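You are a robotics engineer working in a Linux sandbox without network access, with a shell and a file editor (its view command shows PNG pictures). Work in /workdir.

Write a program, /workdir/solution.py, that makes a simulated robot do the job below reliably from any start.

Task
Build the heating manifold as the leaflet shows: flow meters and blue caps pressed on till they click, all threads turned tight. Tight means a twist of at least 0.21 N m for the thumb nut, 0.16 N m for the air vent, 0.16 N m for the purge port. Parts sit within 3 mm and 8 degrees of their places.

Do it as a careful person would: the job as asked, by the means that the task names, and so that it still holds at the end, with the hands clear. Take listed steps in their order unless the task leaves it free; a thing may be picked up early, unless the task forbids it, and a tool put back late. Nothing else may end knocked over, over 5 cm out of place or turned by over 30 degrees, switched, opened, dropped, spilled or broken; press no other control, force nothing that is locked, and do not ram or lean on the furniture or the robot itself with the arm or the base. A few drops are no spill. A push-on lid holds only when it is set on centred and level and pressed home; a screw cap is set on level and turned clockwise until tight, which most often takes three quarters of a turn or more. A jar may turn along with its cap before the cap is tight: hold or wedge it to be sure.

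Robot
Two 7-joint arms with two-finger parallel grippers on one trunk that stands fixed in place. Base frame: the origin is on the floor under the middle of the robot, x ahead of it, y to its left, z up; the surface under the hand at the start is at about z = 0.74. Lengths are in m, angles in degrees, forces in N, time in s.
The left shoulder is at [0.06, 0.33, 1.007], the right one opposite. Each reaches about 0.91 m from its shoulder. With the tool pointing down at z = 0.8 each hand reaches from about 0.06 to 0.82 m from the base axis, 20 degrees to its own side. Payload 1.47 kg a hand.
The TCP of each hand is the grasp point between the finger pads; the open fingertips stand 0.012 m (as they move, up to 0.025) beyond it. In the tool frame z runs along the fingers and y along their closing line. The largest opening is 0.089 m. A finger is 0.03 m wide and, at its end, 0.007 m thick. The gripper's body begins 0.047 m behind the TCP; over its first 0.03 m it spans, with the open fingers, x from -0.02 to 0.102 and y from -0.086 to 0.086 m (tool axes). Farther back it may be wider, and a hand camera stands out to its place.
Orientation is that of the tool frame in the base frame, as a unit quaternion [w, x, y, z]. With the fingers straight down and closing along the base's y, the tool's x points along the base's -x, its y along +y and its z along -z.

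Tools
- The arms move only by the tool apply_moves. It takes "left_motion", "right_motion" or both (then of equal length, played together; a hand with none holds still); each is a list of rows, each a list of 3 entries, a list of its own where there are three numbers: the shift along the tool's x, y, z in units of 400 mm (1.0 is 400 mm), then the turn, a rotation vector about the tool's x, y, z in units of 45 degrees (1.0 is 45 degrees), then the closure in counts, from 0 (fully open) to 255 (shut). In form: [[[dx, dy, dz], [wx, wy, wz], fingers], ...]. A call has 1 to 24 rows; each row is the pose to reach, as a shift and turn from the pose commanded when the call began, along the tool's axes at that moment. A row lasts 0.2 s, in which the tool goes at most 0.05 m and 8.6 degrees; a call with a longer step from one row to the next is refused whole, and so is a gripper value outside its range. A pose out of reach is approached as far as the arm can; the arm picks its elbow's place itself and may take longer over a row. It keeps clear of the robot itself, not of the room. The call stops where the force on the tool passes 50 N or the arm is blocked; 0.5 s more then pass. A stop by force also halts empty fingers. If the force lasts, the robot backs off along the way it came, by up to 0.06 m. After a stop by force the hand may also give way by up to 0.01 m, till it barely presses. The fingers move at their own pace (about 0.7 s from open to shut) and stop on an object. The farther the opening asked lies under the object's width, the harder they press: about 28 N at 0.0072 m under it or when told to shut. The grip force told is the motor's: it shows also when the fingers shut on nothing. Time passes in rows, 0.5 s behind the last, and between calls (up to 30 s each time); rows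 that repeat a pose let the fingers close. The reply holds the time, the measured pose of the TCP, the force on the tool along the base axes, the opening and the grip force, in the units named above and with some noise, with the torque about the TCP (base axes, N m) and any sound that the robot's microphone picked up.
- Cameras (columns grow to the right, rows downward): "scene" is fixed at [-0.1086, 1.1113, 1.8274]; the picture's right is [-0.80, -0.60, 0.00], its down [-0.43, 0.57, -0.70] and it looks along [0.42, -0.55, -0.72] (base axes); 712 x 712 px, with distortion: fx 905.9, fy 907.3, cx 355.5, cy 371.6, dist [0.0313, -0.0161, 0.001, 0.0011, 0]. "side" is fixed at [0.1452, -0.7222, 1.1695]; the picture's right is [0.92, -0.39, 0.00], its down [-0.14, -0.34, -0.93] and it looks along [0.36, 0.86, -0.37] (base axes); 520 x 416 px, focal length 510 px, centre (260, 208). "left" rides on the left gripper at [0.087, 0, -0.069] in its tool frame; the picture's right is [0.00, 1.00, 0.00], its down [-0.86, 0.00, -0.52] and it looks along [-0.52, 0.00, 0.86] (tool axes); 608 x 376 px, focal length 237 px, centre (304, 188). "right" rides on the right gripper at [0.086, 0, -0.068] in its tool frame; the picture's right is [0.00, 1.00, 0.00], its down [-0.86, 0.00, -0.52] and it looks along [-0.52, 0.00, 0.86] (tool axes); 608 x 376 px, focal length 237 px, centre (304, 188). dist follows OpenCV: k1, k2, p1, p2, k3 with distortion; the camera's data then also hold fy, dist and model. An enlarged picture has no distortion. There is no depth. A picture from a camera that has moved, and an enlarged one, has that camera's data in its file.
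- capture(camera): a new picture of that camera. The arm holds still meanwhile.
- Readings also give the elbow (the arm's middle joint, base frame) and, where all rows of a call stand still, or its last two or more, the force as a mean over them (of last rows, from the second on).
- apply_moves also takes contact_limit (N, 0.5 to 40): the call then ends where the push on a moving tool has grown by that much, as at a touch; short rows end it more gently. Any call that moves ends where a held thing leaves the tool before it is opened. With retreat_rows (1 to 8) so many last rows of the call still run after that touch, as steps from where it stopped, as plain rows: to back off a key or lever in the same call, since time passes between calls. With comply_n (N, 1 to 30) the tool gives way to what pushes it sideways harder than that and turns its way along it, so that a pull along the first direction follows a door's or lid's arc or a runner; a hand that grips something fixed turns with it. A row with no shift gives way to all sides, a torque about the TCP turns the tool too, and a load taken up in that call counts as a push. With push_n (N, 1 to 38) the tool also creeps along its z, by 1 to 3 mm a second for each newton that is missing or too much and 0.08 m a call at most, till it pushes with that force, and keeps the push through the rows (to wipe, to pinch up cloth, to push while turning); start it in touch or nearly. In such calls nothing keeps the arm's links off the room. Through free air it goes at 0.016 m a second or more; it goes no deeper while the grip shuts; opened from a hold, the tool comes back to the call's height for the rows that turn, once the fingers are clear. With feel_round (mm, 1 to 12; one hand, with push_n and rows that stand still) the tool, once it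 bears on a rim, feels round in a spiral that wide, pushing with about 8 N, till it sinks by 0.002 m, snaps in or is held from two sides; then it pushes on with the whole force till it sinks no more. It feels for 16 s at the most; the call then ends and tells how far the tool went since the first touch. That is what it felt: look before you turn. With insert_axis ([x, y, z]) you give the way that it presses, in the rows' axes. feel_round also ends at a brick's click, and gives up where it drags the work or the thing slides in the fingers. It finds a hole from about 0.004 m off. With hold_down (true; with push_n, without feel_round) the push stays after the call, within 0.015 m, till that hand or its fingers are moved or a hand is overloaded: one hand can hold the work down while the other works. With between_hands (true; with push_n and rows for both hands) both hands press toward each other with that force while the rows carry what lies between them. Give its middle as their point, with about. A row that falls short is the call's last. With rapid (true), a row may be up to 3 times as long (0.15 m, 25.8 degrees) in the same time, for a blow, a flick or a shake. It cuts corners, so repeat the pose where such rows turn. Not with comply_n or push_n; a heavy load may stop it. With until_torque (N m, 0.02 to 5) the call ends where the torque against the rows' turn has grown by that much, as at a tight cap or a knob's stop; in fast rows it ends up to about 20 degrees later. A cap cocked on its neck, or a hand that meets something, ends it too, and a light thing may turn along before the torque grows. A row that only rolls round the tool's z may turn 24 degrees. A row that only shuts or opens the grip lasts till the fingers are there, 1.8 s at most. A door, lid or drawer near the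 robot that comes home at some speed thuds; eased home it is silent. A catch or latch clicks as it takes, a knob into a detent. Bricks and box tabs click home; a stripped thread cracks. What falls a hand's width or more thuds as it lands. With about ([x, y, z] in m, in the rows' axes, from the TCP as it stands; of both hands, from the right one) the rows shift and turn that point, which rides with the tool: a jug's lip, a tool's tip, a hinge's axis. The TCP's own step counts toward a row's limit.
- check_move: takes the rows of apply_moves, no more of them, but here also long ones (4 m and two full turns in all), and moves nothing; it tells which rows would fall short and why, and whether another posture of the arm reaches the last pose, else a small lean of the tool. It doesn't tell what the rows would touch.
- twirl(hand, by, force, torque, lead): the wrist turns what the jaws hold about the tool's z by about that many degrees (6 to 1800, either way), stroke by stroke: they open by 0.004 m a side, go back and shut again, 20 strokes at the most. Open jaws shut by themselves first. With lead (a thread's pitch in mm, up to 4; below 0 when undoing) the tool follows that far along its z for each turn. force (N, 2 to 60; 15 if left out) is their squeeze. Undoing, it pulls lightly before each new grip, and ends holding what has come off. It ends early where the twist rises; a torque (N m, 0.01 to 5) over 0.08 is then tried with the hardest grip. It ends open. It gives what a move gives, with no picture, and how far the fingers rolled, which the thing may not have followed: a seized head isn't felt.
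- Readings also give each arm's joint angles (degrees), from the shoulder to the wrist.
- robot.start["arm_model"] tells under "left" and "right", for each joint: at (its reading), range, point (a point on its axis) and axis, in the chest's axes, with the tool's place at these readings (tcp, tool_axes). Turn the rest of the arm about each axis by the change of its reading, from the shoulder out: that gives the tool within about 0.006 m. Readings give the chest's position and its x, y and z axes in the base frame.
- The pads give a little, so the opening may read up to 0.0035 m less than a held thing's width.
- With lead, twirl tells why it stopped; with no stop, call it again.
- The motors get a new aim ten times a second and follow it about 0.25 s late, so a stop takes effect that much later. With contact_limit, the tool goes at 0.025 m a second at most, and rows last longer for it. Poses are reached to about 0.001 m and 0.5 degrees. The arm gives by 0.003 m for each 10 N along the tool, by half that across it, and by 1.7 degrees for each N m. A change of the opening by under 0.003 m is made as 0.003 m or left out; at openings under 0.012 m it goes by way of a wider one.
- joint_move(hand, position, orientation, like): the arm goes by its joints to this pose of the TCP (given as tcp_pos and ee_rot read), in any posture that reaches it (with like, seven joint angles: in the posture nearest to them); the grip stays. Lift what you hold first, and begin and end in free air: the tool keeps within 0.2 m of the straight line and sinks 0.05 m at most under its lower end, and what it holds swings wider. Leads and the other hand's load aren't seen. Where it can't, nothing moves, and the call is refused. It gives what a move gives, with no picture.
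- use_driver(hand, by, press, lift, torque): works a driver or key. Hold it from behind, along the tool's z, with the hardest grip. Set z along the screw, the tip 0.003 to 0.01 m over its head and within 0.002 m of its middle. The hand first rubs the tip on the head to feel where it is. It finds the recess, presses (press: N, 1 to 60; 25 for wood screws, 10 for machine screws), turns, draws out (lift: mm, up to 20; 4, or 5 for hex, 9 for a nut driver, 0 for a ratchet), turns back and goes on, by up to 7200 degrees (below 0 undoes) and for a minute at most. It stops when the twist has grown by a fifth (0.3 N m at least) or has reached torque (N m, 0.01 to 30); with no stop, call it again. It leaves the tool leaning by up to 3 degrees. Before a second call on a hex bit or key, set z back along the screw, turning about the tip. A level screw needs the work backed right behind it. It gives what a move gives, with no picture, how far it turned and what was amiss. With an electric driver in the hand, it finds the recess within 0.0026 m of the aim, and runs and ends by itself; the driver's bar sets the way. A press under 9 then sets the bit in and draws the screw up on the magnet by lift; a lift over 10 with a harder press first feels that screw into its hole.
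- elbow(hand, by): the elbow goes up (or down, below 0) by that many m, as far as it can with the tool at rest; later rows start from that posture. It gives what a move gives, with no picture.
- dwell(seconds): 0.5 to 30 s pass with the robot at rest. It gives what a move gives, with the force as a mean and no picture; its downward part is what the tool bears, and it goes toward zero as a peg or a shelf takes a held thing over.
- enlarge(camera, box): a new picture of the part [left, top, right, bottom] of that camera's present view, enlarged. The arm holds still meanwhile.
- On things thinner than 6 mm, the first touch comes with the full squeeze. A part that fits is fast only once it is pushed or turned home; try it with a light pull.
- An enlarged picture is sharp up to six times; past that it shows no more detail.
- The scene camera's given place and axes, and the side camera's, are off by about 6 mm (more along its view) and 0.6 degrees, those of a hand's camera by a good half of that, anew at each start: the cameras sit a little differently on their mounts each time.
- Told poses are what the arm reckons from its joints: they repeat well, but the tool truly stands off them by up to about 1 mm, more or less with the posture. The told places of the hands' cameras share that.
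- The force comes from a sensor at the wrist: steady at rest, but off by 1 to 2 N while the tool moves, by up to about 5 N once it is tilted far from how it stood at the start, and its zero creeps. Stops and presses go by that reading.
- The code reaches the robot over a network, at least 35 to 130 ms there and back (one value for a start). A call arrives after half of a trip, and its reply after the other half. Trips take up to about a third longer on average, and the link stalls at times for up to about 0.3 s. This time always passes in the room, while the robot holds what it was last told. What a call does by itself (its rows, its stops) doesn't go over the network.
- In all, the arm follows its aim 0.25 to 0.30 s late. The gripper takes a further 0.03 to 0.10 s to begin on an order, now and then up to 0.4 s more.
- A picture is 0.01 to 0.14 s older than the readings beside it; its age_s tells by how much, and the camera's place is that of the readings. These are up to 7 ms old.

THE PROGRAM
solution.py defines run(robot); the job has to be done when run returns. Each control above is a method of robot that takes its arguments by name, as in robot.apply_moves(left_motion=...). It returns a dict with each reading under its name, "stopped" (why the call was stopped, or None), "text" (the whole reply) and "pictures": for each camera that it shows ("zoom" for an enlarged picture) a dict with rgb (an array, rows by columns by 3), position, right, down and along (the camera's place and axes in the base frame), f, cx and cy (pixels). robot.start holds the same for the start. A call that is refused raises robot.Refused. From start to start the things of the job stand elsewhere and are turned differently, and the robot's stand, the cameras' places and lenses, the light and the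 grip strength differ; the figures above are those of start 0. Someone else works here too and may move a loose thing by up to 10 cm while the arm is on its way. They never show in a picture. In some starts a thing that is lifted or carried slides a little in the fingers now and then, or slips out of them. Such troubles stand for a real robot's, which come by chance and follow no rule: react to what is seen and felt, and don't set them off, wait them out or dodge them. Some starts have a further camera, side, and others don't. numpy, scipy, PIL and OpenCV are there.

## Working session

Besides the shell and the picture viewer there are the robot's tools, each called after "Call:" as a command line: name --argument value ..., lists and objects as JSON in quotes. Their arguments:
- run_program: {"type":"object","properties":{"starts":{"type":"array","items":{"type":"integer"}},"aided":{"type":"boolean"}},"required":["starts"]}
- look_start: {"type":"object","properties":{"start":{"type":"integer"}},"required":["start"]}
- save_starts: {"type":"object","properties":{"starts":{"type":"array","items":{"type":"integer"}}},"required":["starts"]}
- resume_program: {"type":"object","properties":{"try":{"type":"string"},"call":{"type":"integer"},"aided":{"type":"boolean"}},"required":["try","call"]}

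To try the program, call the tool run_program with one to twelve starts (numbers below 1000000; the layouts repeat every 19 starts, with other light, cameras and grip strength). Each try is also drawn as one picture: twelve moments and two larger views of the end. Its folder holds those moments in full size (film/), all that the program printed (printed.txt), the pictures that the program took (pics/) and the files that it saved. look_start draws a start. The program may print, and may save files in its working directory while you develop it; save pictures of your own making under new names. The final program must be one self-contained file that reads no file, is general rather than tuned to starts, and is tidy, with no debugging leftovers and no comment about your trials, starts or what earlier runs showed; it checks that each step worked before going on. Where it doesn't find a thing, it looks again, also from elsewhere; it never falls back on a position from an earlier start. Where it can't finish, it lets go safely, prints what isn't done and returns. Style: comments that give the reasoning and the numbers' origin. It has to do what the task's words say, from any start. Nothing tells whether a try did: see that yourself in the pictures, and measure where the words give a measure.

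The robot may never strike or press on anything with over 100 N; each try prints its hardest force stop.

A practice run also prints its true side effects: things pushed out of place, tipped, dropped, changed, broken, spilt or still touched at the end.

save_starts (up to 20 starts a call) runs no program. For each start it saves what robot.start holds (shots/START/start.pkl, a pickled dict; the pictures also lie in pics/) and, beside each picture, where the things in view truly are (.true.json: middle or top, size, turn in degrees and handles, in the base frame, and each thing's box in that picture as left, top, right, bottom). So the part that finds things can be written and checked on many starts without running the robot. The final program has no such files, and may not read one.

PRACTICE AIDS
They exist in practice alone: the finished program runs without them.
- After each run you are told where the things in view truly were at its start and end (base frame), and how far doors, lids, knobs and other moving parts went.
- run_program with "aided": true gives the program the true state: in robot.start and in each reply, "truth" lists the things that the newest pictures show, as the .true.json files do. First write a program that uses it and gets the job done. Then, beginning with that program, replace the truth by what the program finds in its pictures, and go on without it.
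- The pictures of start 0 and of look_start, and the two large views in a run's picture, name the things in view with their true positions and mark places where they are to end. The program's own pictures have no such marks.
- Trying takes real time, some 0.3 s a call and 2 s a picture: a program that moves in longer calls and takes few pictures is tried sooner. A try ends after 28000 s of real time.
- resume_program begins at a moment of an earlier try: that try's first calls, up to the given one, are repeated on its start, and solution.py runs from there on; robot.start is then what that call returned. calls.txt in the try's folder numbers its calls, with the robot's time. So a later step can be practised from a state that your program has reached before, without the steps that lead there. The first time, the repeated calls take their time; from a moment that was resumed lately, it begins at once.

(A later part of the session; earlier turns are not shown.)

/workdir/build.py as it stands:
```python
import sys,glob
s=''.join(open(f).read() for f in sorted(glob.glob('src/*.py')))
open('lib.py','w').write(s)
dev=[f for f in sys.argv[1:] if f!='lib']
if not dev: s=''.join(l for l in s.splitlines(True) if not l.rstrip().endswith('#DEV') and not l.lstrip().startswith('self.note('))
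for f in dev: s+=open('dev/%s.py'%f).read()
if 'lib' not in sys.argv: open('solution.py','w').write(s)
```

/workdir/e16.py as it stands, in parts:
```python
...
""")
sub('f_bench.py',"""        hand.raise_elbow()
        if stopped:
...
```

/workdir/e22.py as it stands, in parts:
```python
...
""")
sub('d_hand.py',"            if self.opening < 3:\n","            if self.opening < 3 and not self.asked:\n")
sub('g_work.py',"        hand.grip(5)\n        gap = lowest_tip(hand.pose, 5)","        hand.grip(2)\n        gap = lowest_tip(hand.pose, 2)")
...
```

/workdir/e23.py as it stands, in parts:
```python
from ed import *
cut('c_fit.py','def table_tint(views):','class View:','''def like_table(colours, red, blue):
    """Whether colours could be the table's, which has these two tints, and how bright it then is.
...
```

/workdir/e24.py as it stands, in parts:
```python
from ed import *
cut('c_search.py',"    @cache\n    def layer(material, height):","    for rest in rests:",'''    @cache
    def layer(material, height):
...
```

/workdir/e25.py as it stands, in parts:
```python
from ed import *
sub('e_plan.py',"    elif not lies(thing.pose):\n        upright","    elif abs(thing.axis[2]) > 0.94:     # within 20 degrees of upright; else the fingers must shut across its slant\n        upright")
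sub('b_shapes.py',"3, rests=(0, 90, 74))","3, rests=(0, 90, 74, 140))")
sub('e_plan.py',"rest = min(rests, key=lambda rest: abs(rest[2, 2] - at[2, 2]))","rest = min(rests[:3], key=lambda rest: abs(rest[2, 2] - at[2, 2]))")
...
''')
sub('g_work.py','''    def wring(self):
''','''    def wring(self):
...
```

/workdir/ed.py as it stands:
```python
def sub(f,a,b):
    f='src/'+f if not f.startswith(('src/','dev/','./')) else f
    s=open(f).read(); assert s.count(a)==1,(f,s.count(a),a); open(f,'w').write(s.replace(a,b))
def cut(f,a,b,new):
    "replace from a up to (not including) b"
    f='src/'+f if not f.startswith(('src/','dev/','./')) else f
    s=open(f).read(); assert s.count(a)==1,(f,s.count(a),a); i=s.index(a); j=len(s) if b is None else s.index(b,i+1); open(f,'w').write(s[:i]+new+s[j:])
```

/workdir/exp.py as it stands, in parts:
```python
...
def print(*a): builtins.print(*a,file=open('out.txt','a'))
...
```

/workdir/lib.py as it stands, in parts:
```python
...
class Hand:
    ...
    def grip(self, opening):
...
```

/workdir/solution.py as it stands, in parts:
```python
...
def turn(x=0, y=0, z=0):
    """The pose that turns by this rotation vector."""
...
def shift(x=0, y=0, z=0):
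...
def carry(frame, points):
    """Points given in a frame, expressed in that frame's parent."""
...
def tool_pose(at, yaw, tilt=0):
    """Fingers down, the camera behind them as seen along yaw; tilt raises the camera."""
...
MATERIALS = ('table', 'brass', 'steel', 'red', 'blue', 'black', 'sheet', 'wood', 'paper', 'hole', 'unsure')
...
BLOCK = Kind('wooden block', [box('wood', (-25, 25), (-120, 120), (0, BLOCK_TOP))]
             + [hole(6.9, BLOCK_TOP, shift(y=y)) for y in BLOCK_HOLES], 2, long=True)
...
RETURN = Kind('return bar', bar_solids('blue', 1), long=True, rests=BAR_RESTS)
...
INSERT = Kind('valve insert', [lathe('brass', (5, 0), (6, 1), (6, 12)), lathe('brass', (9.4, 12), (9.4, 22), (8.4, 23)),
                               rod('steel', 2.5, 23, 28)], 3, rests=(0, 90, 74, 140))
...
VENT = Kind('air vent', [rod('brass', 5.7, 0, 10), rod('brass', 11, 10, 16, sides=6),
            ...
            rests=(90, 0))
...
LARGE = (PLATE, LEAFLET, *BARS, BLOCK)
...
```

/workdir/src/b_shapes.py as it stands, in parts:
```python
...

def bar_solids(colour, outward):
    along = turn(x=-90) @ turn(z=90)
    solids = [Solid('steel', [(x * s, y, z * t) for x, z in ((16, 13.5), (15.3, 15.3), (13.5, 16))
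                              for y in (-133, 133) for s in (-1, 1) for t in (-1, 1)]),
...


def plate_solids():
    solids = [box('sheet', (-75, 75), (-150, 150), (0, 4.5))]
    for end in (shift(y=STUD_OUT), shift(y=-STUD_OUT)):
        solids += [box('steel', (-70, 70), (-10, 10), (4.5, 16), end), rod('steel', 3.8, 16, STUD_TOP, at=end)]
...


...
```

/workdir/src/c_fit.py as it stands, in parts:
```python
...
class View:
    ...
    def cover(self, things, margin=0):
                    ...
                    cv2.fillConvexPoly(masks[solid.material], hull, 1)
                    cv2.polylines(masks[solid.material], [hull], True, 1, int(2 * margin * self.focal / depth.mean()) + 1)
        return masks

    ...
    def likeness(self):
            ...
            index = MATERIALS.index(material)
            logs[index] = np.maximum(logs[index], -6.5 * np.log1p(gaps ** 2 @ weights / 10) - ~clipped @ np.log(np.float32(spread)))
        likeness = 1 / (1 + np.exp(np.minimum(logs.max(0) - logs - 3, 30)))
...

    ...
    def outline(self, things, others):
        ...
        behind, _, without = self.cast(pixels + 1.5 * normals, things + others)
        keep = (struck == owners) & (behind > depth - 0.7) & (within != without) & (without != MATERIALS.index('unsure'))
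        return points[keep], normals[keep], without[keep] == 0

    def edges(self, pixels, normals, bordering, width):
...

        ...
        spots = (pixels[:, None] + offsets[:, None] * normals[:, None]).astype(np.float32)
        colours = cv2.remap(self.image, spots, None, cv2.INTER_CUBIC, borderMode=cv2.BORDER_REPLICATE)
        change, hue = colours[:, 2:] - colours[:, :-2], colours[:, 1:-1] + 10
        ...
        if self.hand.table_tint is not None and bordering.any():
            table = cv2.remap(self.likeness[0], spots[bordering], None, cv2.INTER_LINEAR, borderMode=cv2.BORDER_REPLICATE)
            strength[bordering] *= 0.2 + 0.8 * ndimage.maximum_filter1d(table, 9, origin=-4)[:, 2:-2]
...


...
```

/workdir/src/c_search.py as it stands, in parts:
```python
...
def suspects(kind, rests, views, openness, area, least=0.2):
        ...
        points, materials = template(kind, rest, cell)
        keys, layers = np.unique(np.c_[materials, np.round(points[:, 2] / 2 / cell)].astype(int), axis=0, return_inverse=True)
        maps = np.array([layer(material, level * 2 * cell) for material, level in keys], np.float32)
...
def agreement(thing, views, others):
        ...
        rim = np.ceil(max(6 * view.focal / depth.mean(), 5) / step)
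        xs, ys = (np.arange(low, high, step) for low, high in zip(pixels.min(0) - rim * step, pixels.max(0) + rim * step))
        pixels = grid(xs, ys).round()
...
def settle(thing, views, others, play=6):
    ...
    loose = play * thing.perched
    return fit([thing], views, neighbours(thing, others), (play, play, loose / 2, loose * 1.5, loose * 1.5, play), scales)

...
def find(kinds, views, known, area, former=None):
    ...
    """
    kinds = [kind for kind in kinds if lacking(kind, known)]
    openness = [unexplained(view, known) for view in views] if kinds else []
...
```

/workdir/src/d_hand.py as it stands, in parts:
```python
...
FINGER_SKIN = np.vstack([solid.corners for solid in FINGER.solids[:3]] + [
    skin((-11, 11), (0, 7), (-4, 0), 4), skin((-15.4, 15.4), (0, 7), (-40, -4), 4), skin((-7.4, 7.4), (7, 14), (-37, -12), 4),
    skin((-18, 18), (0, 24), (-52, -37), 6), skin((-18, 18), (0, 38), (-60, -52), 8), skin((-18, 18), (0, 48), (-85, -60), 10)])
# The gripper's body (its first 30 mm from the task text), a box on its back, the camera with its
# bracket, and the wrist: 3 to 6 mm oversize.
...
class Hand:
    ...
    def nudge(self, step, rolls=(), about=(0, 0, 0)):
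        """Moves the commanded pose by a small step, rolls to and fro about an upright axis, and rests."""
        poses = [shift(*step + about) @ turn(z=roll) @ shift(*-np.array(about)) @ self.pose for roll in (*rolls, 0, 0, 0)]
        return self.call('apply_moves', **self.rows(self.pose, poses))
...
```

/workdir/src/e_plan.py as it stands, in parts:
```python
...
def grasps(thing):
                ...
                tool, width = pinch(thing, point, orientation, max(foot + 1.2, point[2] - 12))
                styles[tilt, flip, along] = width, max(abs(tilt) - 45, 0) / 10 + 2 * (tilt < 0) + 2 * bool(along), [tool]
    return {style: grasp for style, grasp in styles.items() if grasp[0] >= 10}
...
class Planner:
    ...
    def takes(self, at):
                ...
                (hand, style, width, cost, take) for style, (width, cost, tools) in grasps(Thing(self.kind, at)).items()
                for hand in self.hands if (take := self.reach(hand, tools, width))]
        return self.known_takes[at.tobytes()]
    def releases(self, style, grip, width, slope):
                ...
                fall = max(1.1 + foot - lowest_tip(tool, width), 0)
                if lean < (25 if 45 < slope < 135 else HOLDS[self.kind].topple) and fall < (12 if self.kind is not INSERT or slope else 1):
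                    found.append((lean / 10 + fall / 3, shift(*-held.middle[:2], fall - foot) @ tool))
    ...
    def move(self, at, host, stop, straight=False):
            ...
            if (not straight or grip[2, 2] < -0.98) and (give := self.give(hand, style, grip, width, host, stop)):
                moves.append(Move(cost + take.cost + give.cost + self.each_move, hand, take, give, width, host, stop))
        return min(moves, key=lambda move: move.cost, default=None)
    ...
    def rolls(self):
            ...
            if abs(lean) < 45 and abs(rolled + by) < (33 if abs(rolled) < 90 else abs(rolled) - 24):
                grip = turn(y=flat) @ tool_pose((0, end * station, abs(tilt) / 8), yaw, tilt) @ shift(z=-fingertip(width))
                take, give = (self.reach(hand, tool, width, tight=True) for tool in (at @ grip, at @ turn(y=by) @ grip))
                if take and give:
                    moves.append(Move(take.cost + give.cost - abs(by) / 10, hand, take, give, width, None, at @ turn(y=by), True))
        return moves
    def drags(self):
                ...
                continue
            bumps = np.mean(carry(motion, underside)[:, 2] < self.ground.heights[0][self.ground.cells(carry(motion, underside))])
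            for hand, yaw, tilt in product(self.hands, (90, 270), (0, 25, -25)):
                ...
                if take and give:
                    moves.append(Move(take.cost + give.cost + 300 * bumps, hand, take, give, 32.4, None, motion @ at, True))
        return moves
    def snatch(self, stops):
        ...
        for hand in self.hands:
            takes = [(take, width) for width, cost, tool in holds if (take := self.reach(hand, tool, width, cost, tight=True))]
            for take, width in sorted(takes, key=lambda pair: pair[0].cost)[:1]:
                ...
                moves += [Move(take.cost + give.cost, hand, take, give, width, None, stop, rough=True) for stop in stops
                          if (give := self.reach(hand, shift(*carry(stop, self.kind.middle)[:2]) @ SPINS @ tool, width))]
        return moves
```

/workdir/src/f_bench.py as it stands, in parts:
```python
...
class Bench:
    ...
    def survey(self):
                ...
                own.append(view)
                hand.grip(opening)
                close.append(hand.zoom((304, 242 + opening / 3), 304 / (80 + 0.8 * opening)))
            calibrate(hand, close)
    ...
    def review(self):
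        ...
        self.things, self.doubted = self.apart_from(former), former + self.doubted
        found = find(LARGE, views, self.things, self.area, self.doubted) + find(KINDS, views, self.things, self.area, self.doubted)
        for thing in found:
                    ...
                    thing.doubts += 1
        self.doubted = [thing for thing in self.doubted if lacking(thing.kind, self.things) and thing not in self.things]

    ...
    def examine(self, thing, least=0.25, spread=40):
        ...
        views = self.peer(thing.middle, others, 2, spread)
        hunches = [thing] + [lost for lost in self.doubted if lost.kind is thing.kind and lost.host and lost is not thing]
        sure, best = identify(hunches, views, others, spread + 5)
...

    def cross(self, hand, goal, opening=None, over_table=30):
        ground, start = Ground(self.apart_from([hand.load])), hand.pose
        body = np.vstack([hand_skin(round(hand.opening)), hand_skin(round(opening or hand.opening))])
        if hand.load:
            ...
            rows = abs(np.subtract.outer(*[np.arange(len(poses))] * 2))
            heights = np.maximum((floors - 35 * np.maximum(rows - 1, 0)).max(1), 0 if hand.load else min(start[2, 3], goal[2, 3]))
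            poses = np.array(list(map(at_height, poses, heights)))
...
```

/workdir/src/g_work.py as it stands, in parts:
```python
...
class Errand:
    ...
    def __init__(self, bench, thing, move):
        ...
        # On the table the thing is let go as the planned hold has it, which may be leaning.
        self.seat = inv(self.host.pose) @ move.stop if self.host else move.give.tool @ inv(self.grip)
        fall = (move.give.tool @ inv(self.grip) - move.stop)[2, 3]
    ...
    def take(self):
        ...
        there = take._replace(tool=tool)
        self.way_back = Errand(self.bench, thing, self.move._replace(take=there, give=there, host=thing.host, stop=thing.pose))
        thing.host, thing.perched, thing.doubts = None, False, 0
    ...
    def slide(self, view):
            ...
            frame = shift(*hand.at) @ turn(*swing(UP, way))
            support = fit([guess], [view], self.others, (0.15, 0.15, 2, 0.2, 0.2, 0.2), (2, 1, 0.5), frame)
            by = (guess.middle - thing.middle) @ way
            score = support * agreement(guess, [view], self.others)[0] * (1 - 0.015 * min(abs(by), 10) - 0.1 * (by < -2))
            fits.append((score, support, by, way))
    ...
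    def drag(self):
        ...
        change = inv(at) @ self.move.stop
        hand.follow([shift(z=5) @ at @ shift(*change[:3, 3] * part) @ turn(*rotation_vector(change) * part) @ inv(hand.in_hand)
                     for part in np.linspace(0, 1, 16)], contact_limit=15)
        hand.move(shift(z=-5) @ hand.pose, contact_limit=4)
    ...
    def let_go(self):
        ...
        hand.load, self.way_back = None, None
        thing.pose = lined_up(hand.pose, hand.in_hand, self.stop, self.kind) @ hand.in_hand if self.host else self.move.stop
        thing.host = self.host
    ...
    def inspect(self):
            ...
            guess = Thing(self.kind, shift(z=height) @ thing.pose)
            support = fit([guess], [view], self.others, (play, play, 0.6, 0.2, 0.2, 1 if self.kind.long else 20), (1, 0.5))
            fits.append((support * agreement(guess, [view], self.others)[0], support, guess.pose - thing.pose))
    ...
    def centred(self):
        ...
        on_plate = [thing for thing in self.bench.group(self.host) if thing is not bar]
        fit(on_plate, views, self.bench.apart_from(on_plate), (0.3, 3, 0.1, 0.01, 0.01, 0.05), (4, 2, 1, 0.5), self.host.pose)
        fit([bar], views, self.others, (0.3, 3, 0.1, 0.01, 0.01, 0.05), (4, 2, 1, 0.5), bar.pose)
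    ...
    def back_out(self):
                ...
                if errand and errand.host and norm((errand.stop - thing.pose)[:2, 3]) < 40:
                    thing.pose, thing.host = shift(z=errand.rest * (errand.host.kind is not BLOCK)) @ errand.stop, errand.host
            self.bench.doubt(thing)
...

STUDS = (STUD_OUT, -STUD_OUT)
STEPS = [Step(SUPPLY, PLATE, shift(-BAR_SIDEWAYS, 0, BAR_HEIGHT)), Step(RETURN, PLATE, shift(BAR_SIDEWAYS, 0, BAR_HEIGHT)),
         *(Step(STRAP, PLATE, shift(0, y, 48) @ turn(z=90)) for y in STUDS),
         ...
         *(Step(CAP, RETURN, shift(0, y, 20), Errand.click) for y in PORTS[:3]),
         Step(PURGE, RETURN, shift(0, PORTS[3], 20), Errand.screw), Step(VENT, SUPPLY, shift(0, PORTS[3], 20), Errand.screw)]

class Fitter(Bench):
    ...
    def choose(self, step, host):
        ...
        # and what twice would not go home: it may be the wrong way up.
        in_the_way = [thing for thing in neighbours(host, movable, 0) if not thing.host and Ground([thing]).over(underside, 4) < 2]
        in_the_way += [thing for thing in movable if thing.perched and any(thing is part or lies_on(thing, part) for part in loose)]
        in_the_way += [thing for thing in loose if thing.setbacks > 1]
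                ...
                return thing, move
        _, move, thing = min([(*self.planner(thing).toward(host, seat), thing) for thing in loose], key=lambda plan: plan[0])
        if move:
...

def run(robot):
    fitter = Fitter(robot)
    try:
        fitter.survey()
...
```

```bash
cd /workdir; python3 build.py; cp solution.py before_wrap.py; cat > e26.py <<'EOF'
from ed import *
def brk(f,a,b,anchor=None,indent=None):
    "break the unique text a+' '+b between a and b, aligned after the bracket that `anchor` ends with"
    s=open('src/'+f).read(); assert s.count(a+' '+b)==1,(f,a,s.count(a+' '+b))
    i=s.index(a+' '+b); line=s[s.rfind('\n',0,i)+1:i+len(a)]
    if indent is None:
        st=[]
        for j,ch in enumerate(line):
            if ch in '([{': st.append(j)
            elif ch in ')]}' and st: st.pop()
        indent=st[-1]+1 if st else len(line)-len(line.lstrip())
    open('src/'+f,'w').write(s.replace(a+' '+b,a+'\n'+' '*indent+b))
brk('c_fit.py','[hull], True, 1,','int(2 * margin')
brk('c_fit.py','-6.5 * np.log1p(gaps ** 2 @ weights / 10)','- ~clipped')
sub('c_fit.py',"keep = (struck == owners) & (behind > depth - 0.7) & (within != without) & (without != MATERIALS.index('unsure'))","keep = ((struck == owners) & (behind > depth - 0.7) & (within != without)\n                & (without != MATERIALS.index('unsure')))")
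brk('c_fit.py','spots[bordering], None, cv2.INTER_LINEAR,','borderMode')
brk('c_search.py','.astype(int),','axis=0, return_inverse')
brk('c_search.py','(np.arange(low, high, step)','for low, high in zip(pixels')
brk('c_search.py','neighbours(thing, others),','(play, play, loose')
sub('d_hand.py','''    skin((-11, 11), (0, 7), (-4, 0), 4), skin((-15.4, 15.4), (0, 7), (-40, -4), 4), skin((-7.4, 7.4), (7, 14), (-37, -12), 4),
    skin((-18, 18), (0, 24), (-52, -37), 6), skin((-18, 18), (0, 38), (-60, -52), 8), skin((-18, 18), (0, 48), (-85, -60), 10)])''','''    skin((-11, 11), (0, 7), (-4, 0), 4), skin((-15.4, 15.4), (0, 7), (-40, -4), 4),
    skin((-7.4, 7.4), (7, 14), (-37, -12), 4), skin((-18, 18), (0, 24), (-52, -37), 6),
    skin((-18, 18), (0, 38), (-60, -52), 8), skin((-18, 18), (0, 48), (-85, -60), 10)])''')
brk('d_hand.py','@ self.pose','for roll in (*rolls')
sub('e_plan.py',"                styles[tilt, flip, along] = width, max(abs(tilt) - 45, 0) / 10 + 2 * (tilt < 0) + 2 * bool(along), [tool]","                styles[tilt, flip, along] = (\n                    width, max(abs(tilt) - 45, 0) / 10 + 2 * (tilt < 0) + 2 * bool(along), [tool])")
sub('e_plan.py',"if lean < (25 if 45 < slope < 135 else HOLDS[self.kind].topple) and fall < (12 if self.kind is not INSERT or slope else 1):","if (lean < (25 if 45 < slope < 135 else HOLDS[self.kind].topple)\n                        and fall < (12 if self.kind is not INSERT or slope else 1)):")
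sub('e_plan.py',"grip = turn(y=flat) @ tool_pose((0, end * station, abs(tilt) / 8), yaw, tilt) @ shift(z=-fingertip(width))","grip = (turn(y=flat) @ tool_pose((0, end * station, abs(tilt) / 8), yaw, tilt)\n                        @ shift(z=-fingertip(width)))")
brk('e_plan.py','abs(by) / 10,','hand, take')
brk('e_plan.py','np.mean(carry(motion, underside)[:, 2]','< self.ground')
brk('e_plan.py','300 * bumps,','hand, take')
brk('e_plan.py','for width, cost, tool in holds','if (take')
sub('e_plan.py',"@ SPINS @ tool, width))]","@ SPINS @ tool,\n                                                 width))]")
sub('f_bench.py',"found = find(LARGE, views, self.things, self.area, self.doubted) + find(KINDS, views, self.things, self.area, self.doubted)","found = (find(LARGE, views, self.things, self.area, self.doubted)\n                 + find(KINDS, views, self.things, self.area, self.doubted))")
brk('f_bench.py','[thing for thing in self.doubted','if lacking')
brk('f_bench.py','[lost for lost in self.doubted','if lost.kind')
brk('f_bench.py','np.maximum(rows - 1, 0)).max(1),','0 if hand.load')
brk('g_work.py','Errand(self.bench, thing,','self.move._replace')
sub('g_work.py',"score = support * agreement(guess, [view], self.others)[0] * (1 - 0.015 * min(abs(by), 10) - 0.1 * (by < -2))","score = (support * agreement(guess, [view], self.others)[0]\n                     * (1 - 0.015 * min(abs(by), 10) - 0.1 * (by < -2)))")
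sub('g_work.py'," @ inv(hand.in_hand)\n                     for part in np.linspace(0, 1, 16)]","\n                     @ inv(hand.in_hand) for part in np.linspace(0, 1, 16)]")
sub('g_work.py',"thing.pose = lined_up(hand.pose, hand.in_hand, self.stop, self.kind) @ hand.in_hand if self.host else self.move.stop","thing.pose = (lined_up(hand.pose, hand.in_hand, self.stop, self.kind) @ hand.in_hand if self.host\n                      else self.move.stop)")
brk('g_work.py','fit([guess], [view], self.others,','(play, play, 0.6')
brk('g_work.py','self.bench.apart_from(on_plate), (0.3, 3, 0.1, 0.01, 0.01, 0.05), (4, 2, 1, 0.5),','self.host.pose')
sub('g_work.py',"thing.pose, thing.host = shift(z=errand.rest * (errand.host.kind is not BLOCK)) @ errand.stop, errand.host","thing.pose = shift(z=errand.rest * (errand.host.kind is not BLOCK)) @ errand.stop\n                    thing.host = errand.host")
brk('g_work.py','BAR_HEIGHT)),','Step(RETURN',indent=9)
brk('g_work.py','Errand.screw),','Step(VENT',indent=9)
brk('g_work.py','neighbours(host, movable, 0)','if not thing.host')
brk('g_work.py','[thing for thing in movable','if thing.perched')
brk('g_work.py','thing) for thing in loose],','key=lambda plan')
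EOF
python3 e26.py; python3 build.py; awk 'length>120 {print FNR": "$0}' solution.py; cat > lint.py <<'EOF'
import ast,difflib,sys,collections
a,b=(ast.unparse(ast.parse(open(f).read())).splitlines() for f in ('before_wrap.py','solution.py'))
for l in difflib.unified_diff(a,b,n=0,lineterm=''): print(l[:200])
T=ast.parse(open('solution.py').read())
loads=collections.Counter([n.id for n in ast.walk(T) if isinstance(n,ast.Name) and isinstance(n.ctx,ast.Load)]+[n.attr for n in ast.walk(T) if isinstance(n,ast.Attribute) and isinstance(n.ctx,ast.Load)])
for n in ast.walk(T):
    if isinstance(n,(ast.FunctionDef,ast.ClassDef)) and not loads[n.name] and not n.name.startswith('__'): print('unused def',n.name)
    if isinstance(n,ast.alias) and not loads[n.asname or n.name]: print('unused import',n.name)
    if isinstance(n,ast.Attribute) and isinstance(n.ctx,ast.Store) and not loads[n.attr]: print('unused attr',n.attr)
    if isinstance(n,ast.Name) and isinstance(n.ctx,ast.Store) and not loads[n.id] and n.id!='_': print('unused name',n.id)
    if isinstance(n,ast.FunctionDef):
        L={m.id for m in ast.walk(n) if isinstance(m,ast.Name) and isinstance(m.ctx,ast.Load)}
        for m in ast.walk(n):
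            if isinstance(m,ast.Name) and isinstance(m.ctx,ast.Store) and m.id not in L and m.id!='_': print('unused local',n.name,m.id)
            if isinstance(m,ast.arg) and m.arg not in L and m.arg!='self': print('unused arg',n.name,m.arg)
print([n.name for n in ast.walk(T) if isinstance(n,ast.FunctionDef) and not ast.get_docstring(n) and n.end_lineno-n.lineno>5])
EOF
python3 lint.py; grep -n -i -E "dbg|#DEV|note\(|trial|start [0-9]|say\(" solution.py
```

```text
--- 
+++ 
@@ -1686 +1686,2 @@
-                    thing.pose, thing.host = (shift(z=errand.rest * (errand.host.kind is not BLOCK)) @ errand.stop, errand.host)
+                    thing.pose = shift(z=errand.rest * (errand.host.kind is not BLOCK)) @ errand.stop
+                    thing.host = errand.host
unused local suspects row
unused local suspects row
unused name row
unused name row
['bar_solids', 'plate_solids', 'run', '__init__', '__init__', '__init__', '__init__', '__init__', 'cross', '__init__']
```

```bash
cd /workdir; cat > e27.py <<'EOF'
from ed import *
sub('b_shapes.py',"def bar_solids(colour, outward):\n",'def bar_solids(colour, outward):\n    """A square tube with labels, a hexagon at each end, a coloured plug, four ports on top and three outlets."""\n')
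sub('b_shapes.py',"def plate_solids():\n",'def plate_solids():\n    """A sheet with a rail at each end, which bears a stud and two pairs of clips."""\n')
sub('f_bench.py',"    def cross(self, hand, goal, opening=None, over_table=30):\n",'    def cross(self, hand, goal, opening=None, over_table=30):\n        """Takes the easiest of five ways to the goal, 20 mm over all things, and checks that it got there."""\n')
sub('f_bench.py',"                hand.grip(opening)\n                close.append","                hand.grip(opening)      # the fingertips at four openings, enlarged, tell the camera's place\n                close.append")
sub('g_work.py',"def run(robot):\n",'def run(robot):\n    """Does the job, draws both hands clear and tells how it went."""\n')
sub('g_work.py',"STUDS = (STUD_OUT, -STUD_OUT)\n","# The heights follow from the shapes: a strap lies on the bars (32 + 16) and a nut on the strap; a stem\n# goes into a port by its whole length; a ring rests on its meter's hexagon and a cap on the port's collar.\nSTUDS = (STUD_OUT, -STUD_OUT)\n")
EOF
python3 e27.py; python3 build.py trace
```

```text
(no output)
```

Call:
run_program --starts '[100,3056]'

```text
start 100: the program ran to its end; ended at 2025 s after 912 calls; force stops 0; side effects: none; picture: runs/048_start100/film.png
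truly, at the start (base frame, m): back plate middle [0.474, 0.241, 0.777], turned -91.0 degrees; supply bar middle [0.513, 0.487, 0.764], turned 179.0 degrees; return bar middle [0.428, 0.008, 0.764], turned 5.0 degrees; clamp strap middle [0.324, 0.306, 0.745], turned -41.0 degrees; clamp strap middle [0.335, 0.135, 0.745], turned -33.0 degrees; lock ring middle [0.443, 0.425, 0.746], turned -4.0 degrees; valve insert middle [0.401, -0.184, 0.754], turned 12.0 degrees; lock ring middle [0.373, 0.747, 0.746], turned -24.0 degrees; valve insert middle [0.617, 0.157, 0.754], turned -98.0 degrees; lock ring middle [0.553, 0.679, 0.746], turned 173.0 degrees; valve insert middle [0.358, -0.254, 0.754], turned -174.0 degrees; thumb nut middle [0.622, 0.363, 0.747], turned 5.0 degrees; thumb nut middle [0.648, 0.201, 0.747], turned 174.0 degrees; flow meter middle [0.533, 0.782, 0.749], turned -173.0 degrees; valve cap middle [0.624, -0.03, 0.756], turned -168.0 degrees; flow meter middle [0.387, 0.669, 0.749], turned 29.0 degrees
truly, at the end (base frame, m): back plate middle [0.474, 0.241, 0.777], turned -91.0 degrees; supply bar middle [0.425, 0.251, 0.778], turned -91.0 degrees; return bar middle [0.524, 0.249, 0.778], turned -91.0 degrees; clamp strap middle [0.476, 0.363, 0.793], turned -91.0 degrees; clamp strap middle [0.473, 0.119, 0.793], turned -91.0 degrees; lock ring middle [0.432, 0.221, 0.816], turned -123.0 degrees; valve insert middle [0.517, 0.27, 0.804], turned -6.0 degrees; lock ring middle [0.433, 0.272, 0.816], turned -129.0 degrees; valve insert middle [0.518, 0.32, 0.804], turned -78.0 degrees; lock ring middle [0.433, 0.321, 0.816], turned 142.0 degrees; valve insert middle [0.516, 0.219, 0.804], turned -131.0 degrees; thumb nut middle [0.476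, 0.363, 0.805], turned -85.0 degrees; thumb nut middle [0.472, 0.119, 0.805], turned 71.0 degrees; flow meter middle [0.433, 0.271, 0.819], turned 44.0 degrees; valve cap middle [0.518, 0.32, 0.809], turned -168.0 degrees; flow meter middle [0.432, 0.221, 0.819], turned -122.0 degrees
Looking again: the air vent is not where it was.
The manifold is built.

start 3056: the program ran to its end; ended at 2462 s after 1184 calls; force stops 0; side effects: none; picture: runs/048_start3056/film.png
truly, at the start (base frame, m): back plate middle [0.512, 0.197, 0.777], turned -89.0 degrees; supply bar middle [0.536, 0.445, 0.764], turned 2.0 degrees; return bar middle [0.47, -0.047, 0.764], turned 2.0 degrees; clamp strap middle [0.367, 0.226, 0.745], turned -34.0 degrees; clamp strap middle [0.372, 0.095, 0.745], turned -16.0 degrees; lock ring middle [0.512, 0.703, 0.746], turned 147.0 degrees; valve insert middle [0.556, -0.221, 0.754], turned -174.0 degrees; lock ring middle [0.395, 0.676, 0.746], turned -98.0 degrees; valve insert middle [0.636, 0.093, 0.754], turned 46.0 degrees; lock ring middle [0.33, 0.458, 0.746], turned -87.0 degrees; valve insert middle [0.426, -0.312, 0.754], turned -106.0 degrees; thumb nut middle [0.656, 0.554, 0.747], turned -174.0 degrees; thumb nut middle [0.636, 0.234, 0.747], turned 49.0 degrees; flow meter middle [0.445, 0.625, 0.749], turned -105.0 degrees; valve cap middle [0.453, -0.231, 0.756], turned -66.0 degrees; flow meter middle [0.37, 0.612, 0.749], turned 140.0 degrees
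truly, at the end (base frame, m): back plate middle [0.512, 0.197, 0.777], turned -89.0 degrees; supply bar middle [0.462, 0.205, 0.778], turned -89.0 degrees; return bar middle [0.562, 0.206, 0.778], turned -89.0 degrees; clamp strap middle [0.514, 0.074, 0.793], turned 91.0 degrees; clamp strap middle [0.51, 0.319, 0.793], turned 91.0 degrees; lock ring middle [0.469, 0.226, 0.816], turned 59.0 degrees; valve insert middle [0.553, 0.227, 0.804], turned 175.0 degrees; lock ring middle [0.468, 0.276, 0.816], turned -158.0 degrees; valve insert middle [0.552, 0.277, 0.804], turned 45.0 degrees; lock ring middle [0.471, 0.176, 0.816], turned -157.0 degrees; valve insert middle [0.554, 0.177, 0.804], turned -40.0 degrees; thumb nut middle [0.514, 0.075, 0.805], turned 123.0 degrees; thumb nut middle [0.509, 0.319, 0.805], turned 35.0 degrees; flow meter middle [0.47, 0.176, 0.819], turned 2.0 degrees; valve cap middle [0.555, 0.177, 0.809], turned 88.0 degrees; flow meter middle [0.469, 0.226, 0.819], turned -13.0 degrees
Looking again: the clamp strap slipped out of the right hand.
Looking again: the valve cap slipped out of the left hand.
Looking again: the air vent slipped out of the left hand.
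The manifold is built.
```

```bash
cd /workdir; for s in 100 3056; do echo == $s; grep -E "TROUBLE|SHORT|NOT HOME|examine|gone|found|restored|regrip|torque|centred" runs/048_start$s/out.txt | cut -c 1-150; grep -E " look " runs/048_start$s/out.txt | awk '{print $3":"$5}' | tr '\n' ' '; echo; done
```

```text
== 100
49 found  24 0.40
82 centred bar n015 [-0.1  0.1 -0. ]
111 centred bar n020 [ 0.6 -0.6  0. ]
194 twirl nut -0.21 2181.00 the twist at the wrist rose to the torque asked for
224 twirl nut -0.68 2190.00 the twist at the wrist rose to the torque asked for
782 twirl port 2.60 1461.00 the twist at the wrist rose to the torque asked for
792 TROUBLE  the air vent is not where it was
822 gone 
822 found vent [603.2 202.7  14.9] 90.00 0.47
830 examine vent n122 n123 [603.8 202.2  14.9] (0.65 90 -99 False False) (0.65 90 -99 False False) (0.61 88 -98 True False) (0.45 77 -97 True False)
856   SHORT left [280. 620. 300.] 3.23 0.38 [-42.  -23.2  -9.4 127.6  -3.6  75.4 -49.3]
905 twirl vent 2.06 1388.00 the twist at the wrist rose to the torque asked for
bar:0.54 bar:0.52 strap:0.38 strap:0.71 nut:0.65 nut:0.76 meter:0.74 meter:0.48 meter:0.73 meter:0.45 meter:0.74 meter:0.45 ring:0.78 ring:0.78 ring:0.63 insert:0.74 insert:0.73 insert:0.74 insert:0.73 cap:0.61 cap:0.73 cap:0.71 cap:0.74 port:0.55 port:0.60 vent:0.02 vent:0.71 vent:0.66 vent:0.74 
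== 3056
47 found  24 0.35
79 centred bar n015 [ 0.2 -0.  -0. ]
108 centred bar n020 [ 0.7 -0.6 -0. ]
149 TROUBLE  the clamp strap slipped out of the right hand
176 gone  (flow meter [373.6 604.7   9.6])
176 found meter [370.7 612.7   9.6] 94.00 0.67
184 examine meter n035 n036 [370.4 612.7   9.6] (0.69 94 140 False False) (0.69 94 140 False False) (0.65 94 140 True False) (0.55 98 142 True False)
184 found strap [378.5 121.5   5.1] 0.00 0.56
191 examine strap n037 n038 [378.5 120.6   5. ] (0.55 0 121 False False) (0.54 0 8 False False) (0.51 1 108 True False) (0.51 1 111 True False)
243 twirl nut -0.46 2192.00 the twist at the wrist rose to the torque asked for
273 twirl nut 1.22 2173.00 the twist at the wrist rose to the torque asked for
689 TROUBLE  the valve cap slipped out of the left hand
716 gone 
716 found cap [666.2  82.1  17.2] 86.87 0.61
724 examine cap n118 n119 [666.2  81.6  14.9] (0.69 90 -13 False False) (0.67 90 167 False False) (0.62 90 -13 True False) (0.62 90 -13 True False)
805   SHORT left [429.9 -40.2 112.7] 3.76 0.31 [ 33.9  18.4  12.3 114.   -5.1  48.4   3.7]
884 examine cap n144 n145 [585.8   4.2  15.5] (0.71 0 30 False False) (0.71 0 32 False False) (0.64 1 -17 True False) (0.64 1 42 True False)
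1004 twirl port 2.36 1427.00 the twist at the wrist rose to the torque asked for
1018   SHORT left [520.2 548.1  84.2] 4.22 4.02 [-175.3  -80.5   93.2   74.7   84.3  130.4    5.8]
1089 TROUBLE  the air vent slipped out of the left hand
1115 gone 
1115 found vent [350.  264.3  14.9] 90.00 0.55
1123 examine vent n178 n179 [350.1 264.9  14.9] (0.61 90 -91 False False) (0.61 90 -91 False False) (0.56 88 -91 True False) (0.55 88 -91 True False)
1178 twirl vent 2.44 1423.00 the twist at the wrist rose to the torque asked for
bar:0.55 bar:0.52 strap:0.75 strap:0.58 strap:0.70 nut:0.78 nut:0.77 meter:0.61 meter:0.44 meter:0.76 meter:0.46 meter:0.69 meter:0.44 ring:0.78 ring:0.78 ring:0.77 insert:0.76 insert:0.74 insert:0.76 insert:0.73 cap:0.73 cap:0.72 cap:0.72 cap:0.74 cap:0.73 cap:0.69 cap:0.75 cap:0.76 cap:0.74 port:0.62 port:0.54 port:0.60 vent:0.65 vent:0.72 vent:0.70 vent:0.68 
```

View /workdir/runs/048_start100/film.png

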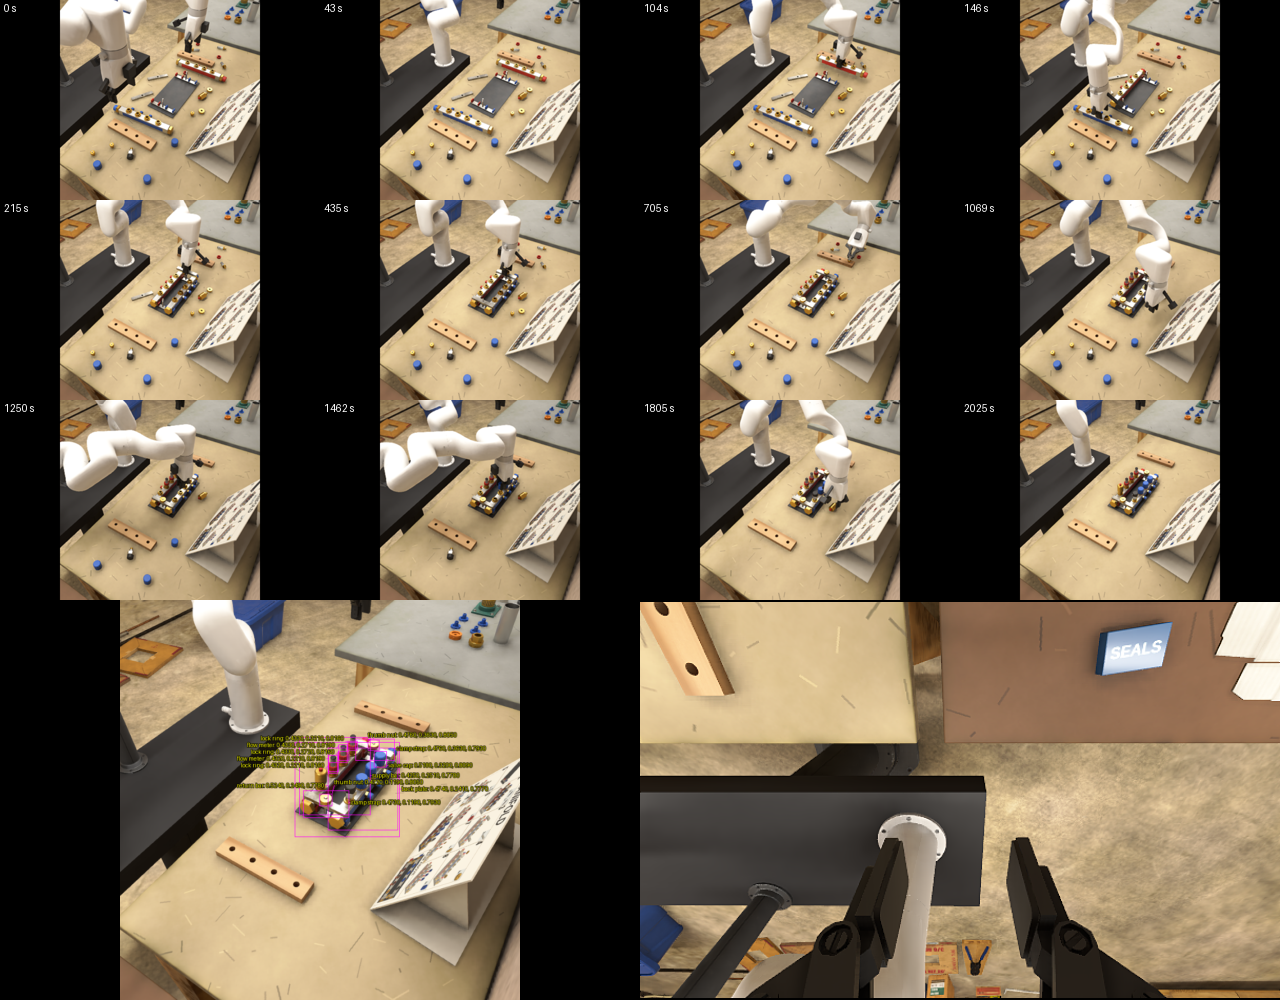

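```bash
cd /workdir; awk '$1>=1004 && $1<=1092' runs/048_start3056/out.txt | cut -c 1-170; sed -n 1010,1050p runs/048_start3056/calls.txt | awk '{printf "%s:%s:%s ",$1,$2,$4}'; echo; grep -h SHORT runs/04[38]*/out.txt runs/03[34]*/out.txt | awk '{print}' | grep -E "\[-?1[2-9][0-9]\.|\[-?2[0-9][0-9]\.[0-9] +-?[0-9]+\.[0-9] +-?[0-9.]+ +[0-9]" | head; grep -c elbow runs/04[38]*/calls.txt
```

```text
1004 twirl port 2.36 1427.00 the twist at the wrist rose to the torque asked for
1007 inspect port n161 0.4:0.39/0.86 2.2:0.40/0.86 3.9:0.41/0.86 9.7:0.23/0.65 [0.2 0.1]
1007 plan vent left [620.3 637.3  14.9] 7.59 wooden block [515.3 529.6] [45, -45] 30.00
1012 look vent n162 0.65 (0.86 1.00) [-1.4  0.1 -0. ]
1017 hold vent n163 0.78 3.86 -1.00 3.9:0.51 4.3:0.51 4.7:0.50 5.0:0.50
1018   SHORT left [520.2 548.1  84.2] 4.22 4.02 [-175.3  -80.5   93.2   74.7   84.3  130.4    5.8]
1020 hold vent n164 0.84 -1.03 -1.00 -1.0:0.45 -1.0:0.44 0.5:0.43 0.0:0.43
1020 line vent 0.86 [ 1.  -0.5 -0.5]
1042 bear vent 30.1/0.0 28.6/-0.0 27.3/0.1 25.4/-0.0 24.2/-0.0 22.6/-0.1 21.3/0.1 19.8/0.1 18.4/0.2 17.0/0.1 15.3/0.0 13.9/0.1 12.1/0.1 10.8/0.2 9.3/0.1 8.3/1.0 8.4/5.3 8
1042 down vent 8.36 [1.  1.8 5.9] 29.90
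1045 hold vent n165 0.84 -0.98 -1.00 -1.0:0.43 -1.0:0.43 -0.5:0.41 0.4:0.41
1045 line vent 0.86 [-0.3  0.2  0.3]
1056 bear vent 14.1/0.0 12.3/0.0 11.2/0.1 9.3/0.0 8.3/0.6 8.3/3.6 8.2/3.8 8.2/4.3 | 8.20 [-7.5  5.  -4.2] [-2.6 -1.  -3.4] 
1056 down vent 8.20 [-0.8  0.7  4.3] 29.90
1059 hold vent n166 0.84 -1.03 -1.00 -1.0:0.43 -1.1:0.42 0.3:0.41 0.7:0.40
1059 line vent 0.86 [-0.1  0.3  0.1]
1071 bear vent 15.6/0.0 14.1/0.0 13.0/0.1 11.0/0.0 9.7/0.1 8.1/0.3 8.0/3.4 6.6/0.0 5.5/0.0 | 3.51 [-6.7  4.   1.4] [ 0.2 -0.  -0.2] 
1073 down vent -0.89 [0.2 0.1 0.1] 29.90
1076 inspect vent n167 -1.1:0.53/0.81 1.6:0.45/0.74 5.1:0.35/0.66 8.7:0.27/0.59 [ 0.1 -0.3]
1076 plan vent left [517.5 526.9  39.4] 7.01 supply bar [471.8 117.6] [0, 0] 30.00
1080 look vent n168 0.72 (0.86 1.00) [ 0.7 -0.7 -0. ]
1085 hold vent n169 0.81 1.07 -1.00 1.1:0.60 1.0:0.60 1.0:0.60 1.0:0.59
1086   stopped apply_moves stopped in row 19 (left hand): the held thing left the tool; the commanded pose is now the measured one
1089 TROUBLE  the air vent slipped out of the left hand
1010:2087.2:elbow 1011:2088.3:apply_moves 1012:2088.4:enlarge 1013:2089.5:apply_moves 1014:2091.7:apply_moves 1015:2093.1:apply_moves 1016:2095.5:apply_moves 1017:2095.5:enlarge 1018:2099.3:apply_moves 1019:2100.1:apply_moves 1020:2100.2:enlarge 1021:2101.8:apply_moves 1022:2102.9:dwell 1023:2104.1:apply_moves 1024:2105.2:apply_moves 1025:2106.4:apply_moves 1026:2107.6:apply_moves 1027:2108.8:apply_moves 1028:2109.9:apply_moves 1029:2111.1:apply_moves 1030:2112.3:apply_moves 1031:2113.5:apply_moves 1032:2114.6:apply_moves 1033:2115.8:apply_moves 1034:2117.0:apply_moves 1035:2118.2:apply_moves 1036:2119.3:apply_moves 1037:2120.5:apply_moves 1038:2121.7:apply_moves 1039:2123.7:apply_moves 1040:2124.7:dwell 1041:2126.7:apply_moves 1042:2127.8:dwell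 1043:2128.8:apply_moves 1044:2129.6:apply_moves 1045:2129.7:enlarge 1046:2131.3:apply_moves 1047:2132.4:dwell 1048:2133.6:apply_moves 1049:2134.7:apply_moves 1050:2135.9:apply_moves 
1018   SHORT left [520.2 548.1  84.2] 4.22 4.02 [-175.3  -80.5   93.2   74.7   84.3  130.4    5.8]
1154   SHORT right [184.6 273.6 126.1] 23.72 2.70 [ 71.1  44.1  31.2  22.3 -24.4 115.8  -4. ]
1158   SHORT right [184.6 273.6 126.1] 130.33 102.45 [ 39.2   3.   39.9 110.7  -2.5  67.   37.6]
runs/043_start100/calls.txt:114
runs/043_start101/calls.txt:5
runs/043_start102/calls.txt:18
runs/043_start103/calls.txt:12
runs/043_start104/calls.txt:13
runs/043_start105/calls.txt:7
runs/043_start106/calls.txt:17
runs/043_start107/calls.txt:6
runs/043_start108/calls.txt:15
runs/043_start109/calls.txt:14
runs/043_start110/calls.txt:6
runs/043_start111/calls.txt:7
runs/048_start100/calls.txt:22
runs/048_start3056/calls.txt:16
```

View /workdir/runs/048_start3056/film.png

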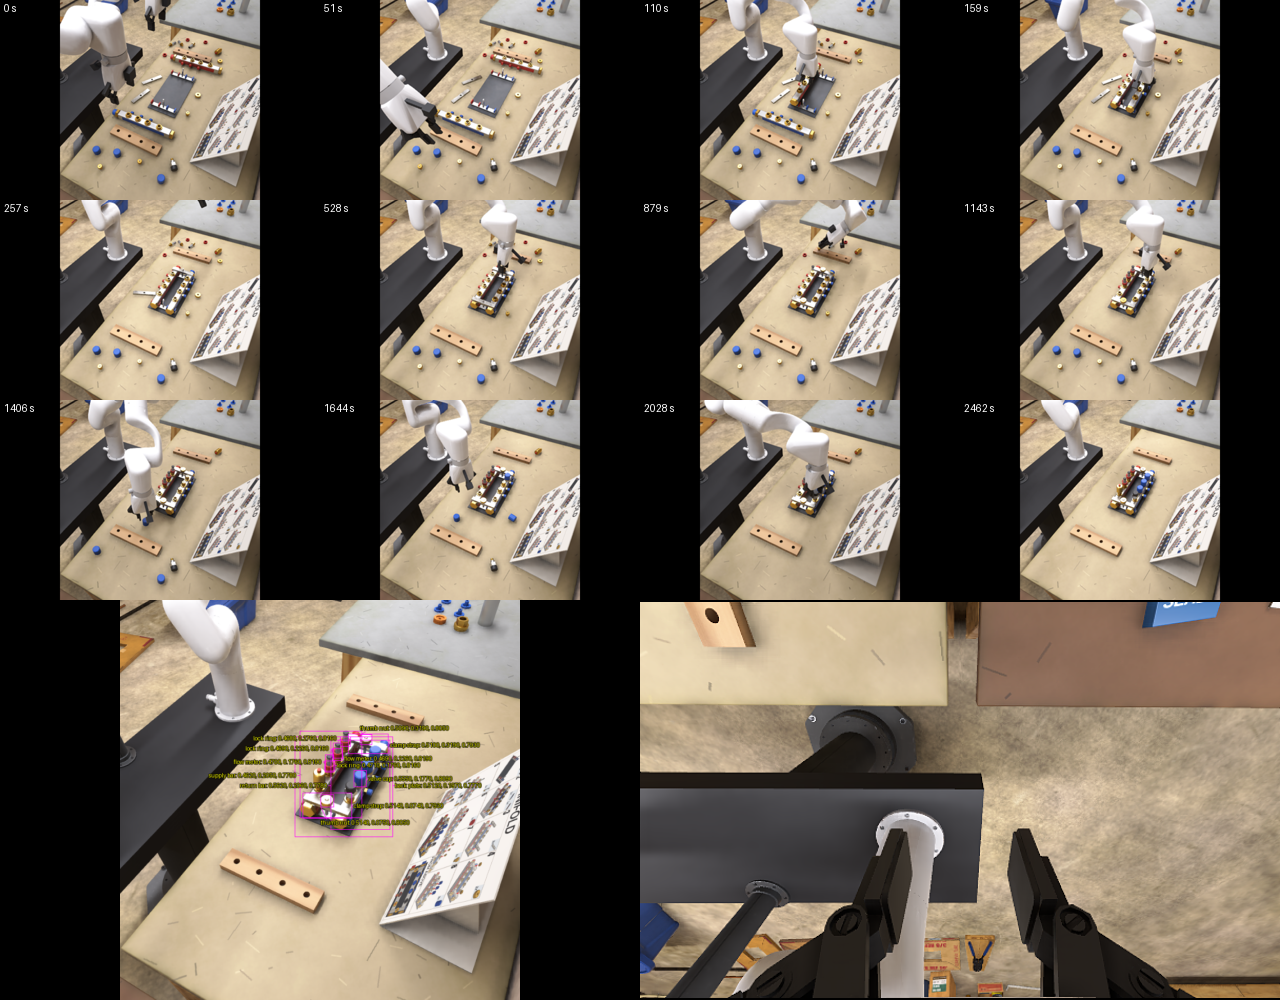

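```bash
cd /workdir; python3 build.py; cp solution.py final_v1.py; python3 -c "import solution; print('ok')"; grep -c -E "pickle|open\(|note\(|dbg" solution.py; tail -20 solution.py; md5sum solution.py
```

```text
ok
0
                self.advance(steps[0])
            except Exception as trouble:
                print(f'Looking again: {trouble}.')
                with suppress(Trouble):
                    self.review()


def run(robot):
    """Does the job, draws both hands clear and tells how it went."""
    fitter = Fitter(robot)
    try:
        fitter.survey()
        fitter.build()
    except Exception as trouble:        # an errand that fails has put its part down by now
        print(f'Stopped: {trouble}.')
    for hand in fitter.hands:
        with suppress(Trouble):
            fitter.cross(hand, hand.park)
    left = fitter.open_steps()
    print('Not fitted: ' + ', '.join(step.kind.name for step in left) if left else 'The manifold is built.')
086a3294ab585f1d9fa703f1dd6291c6  solution.py
```

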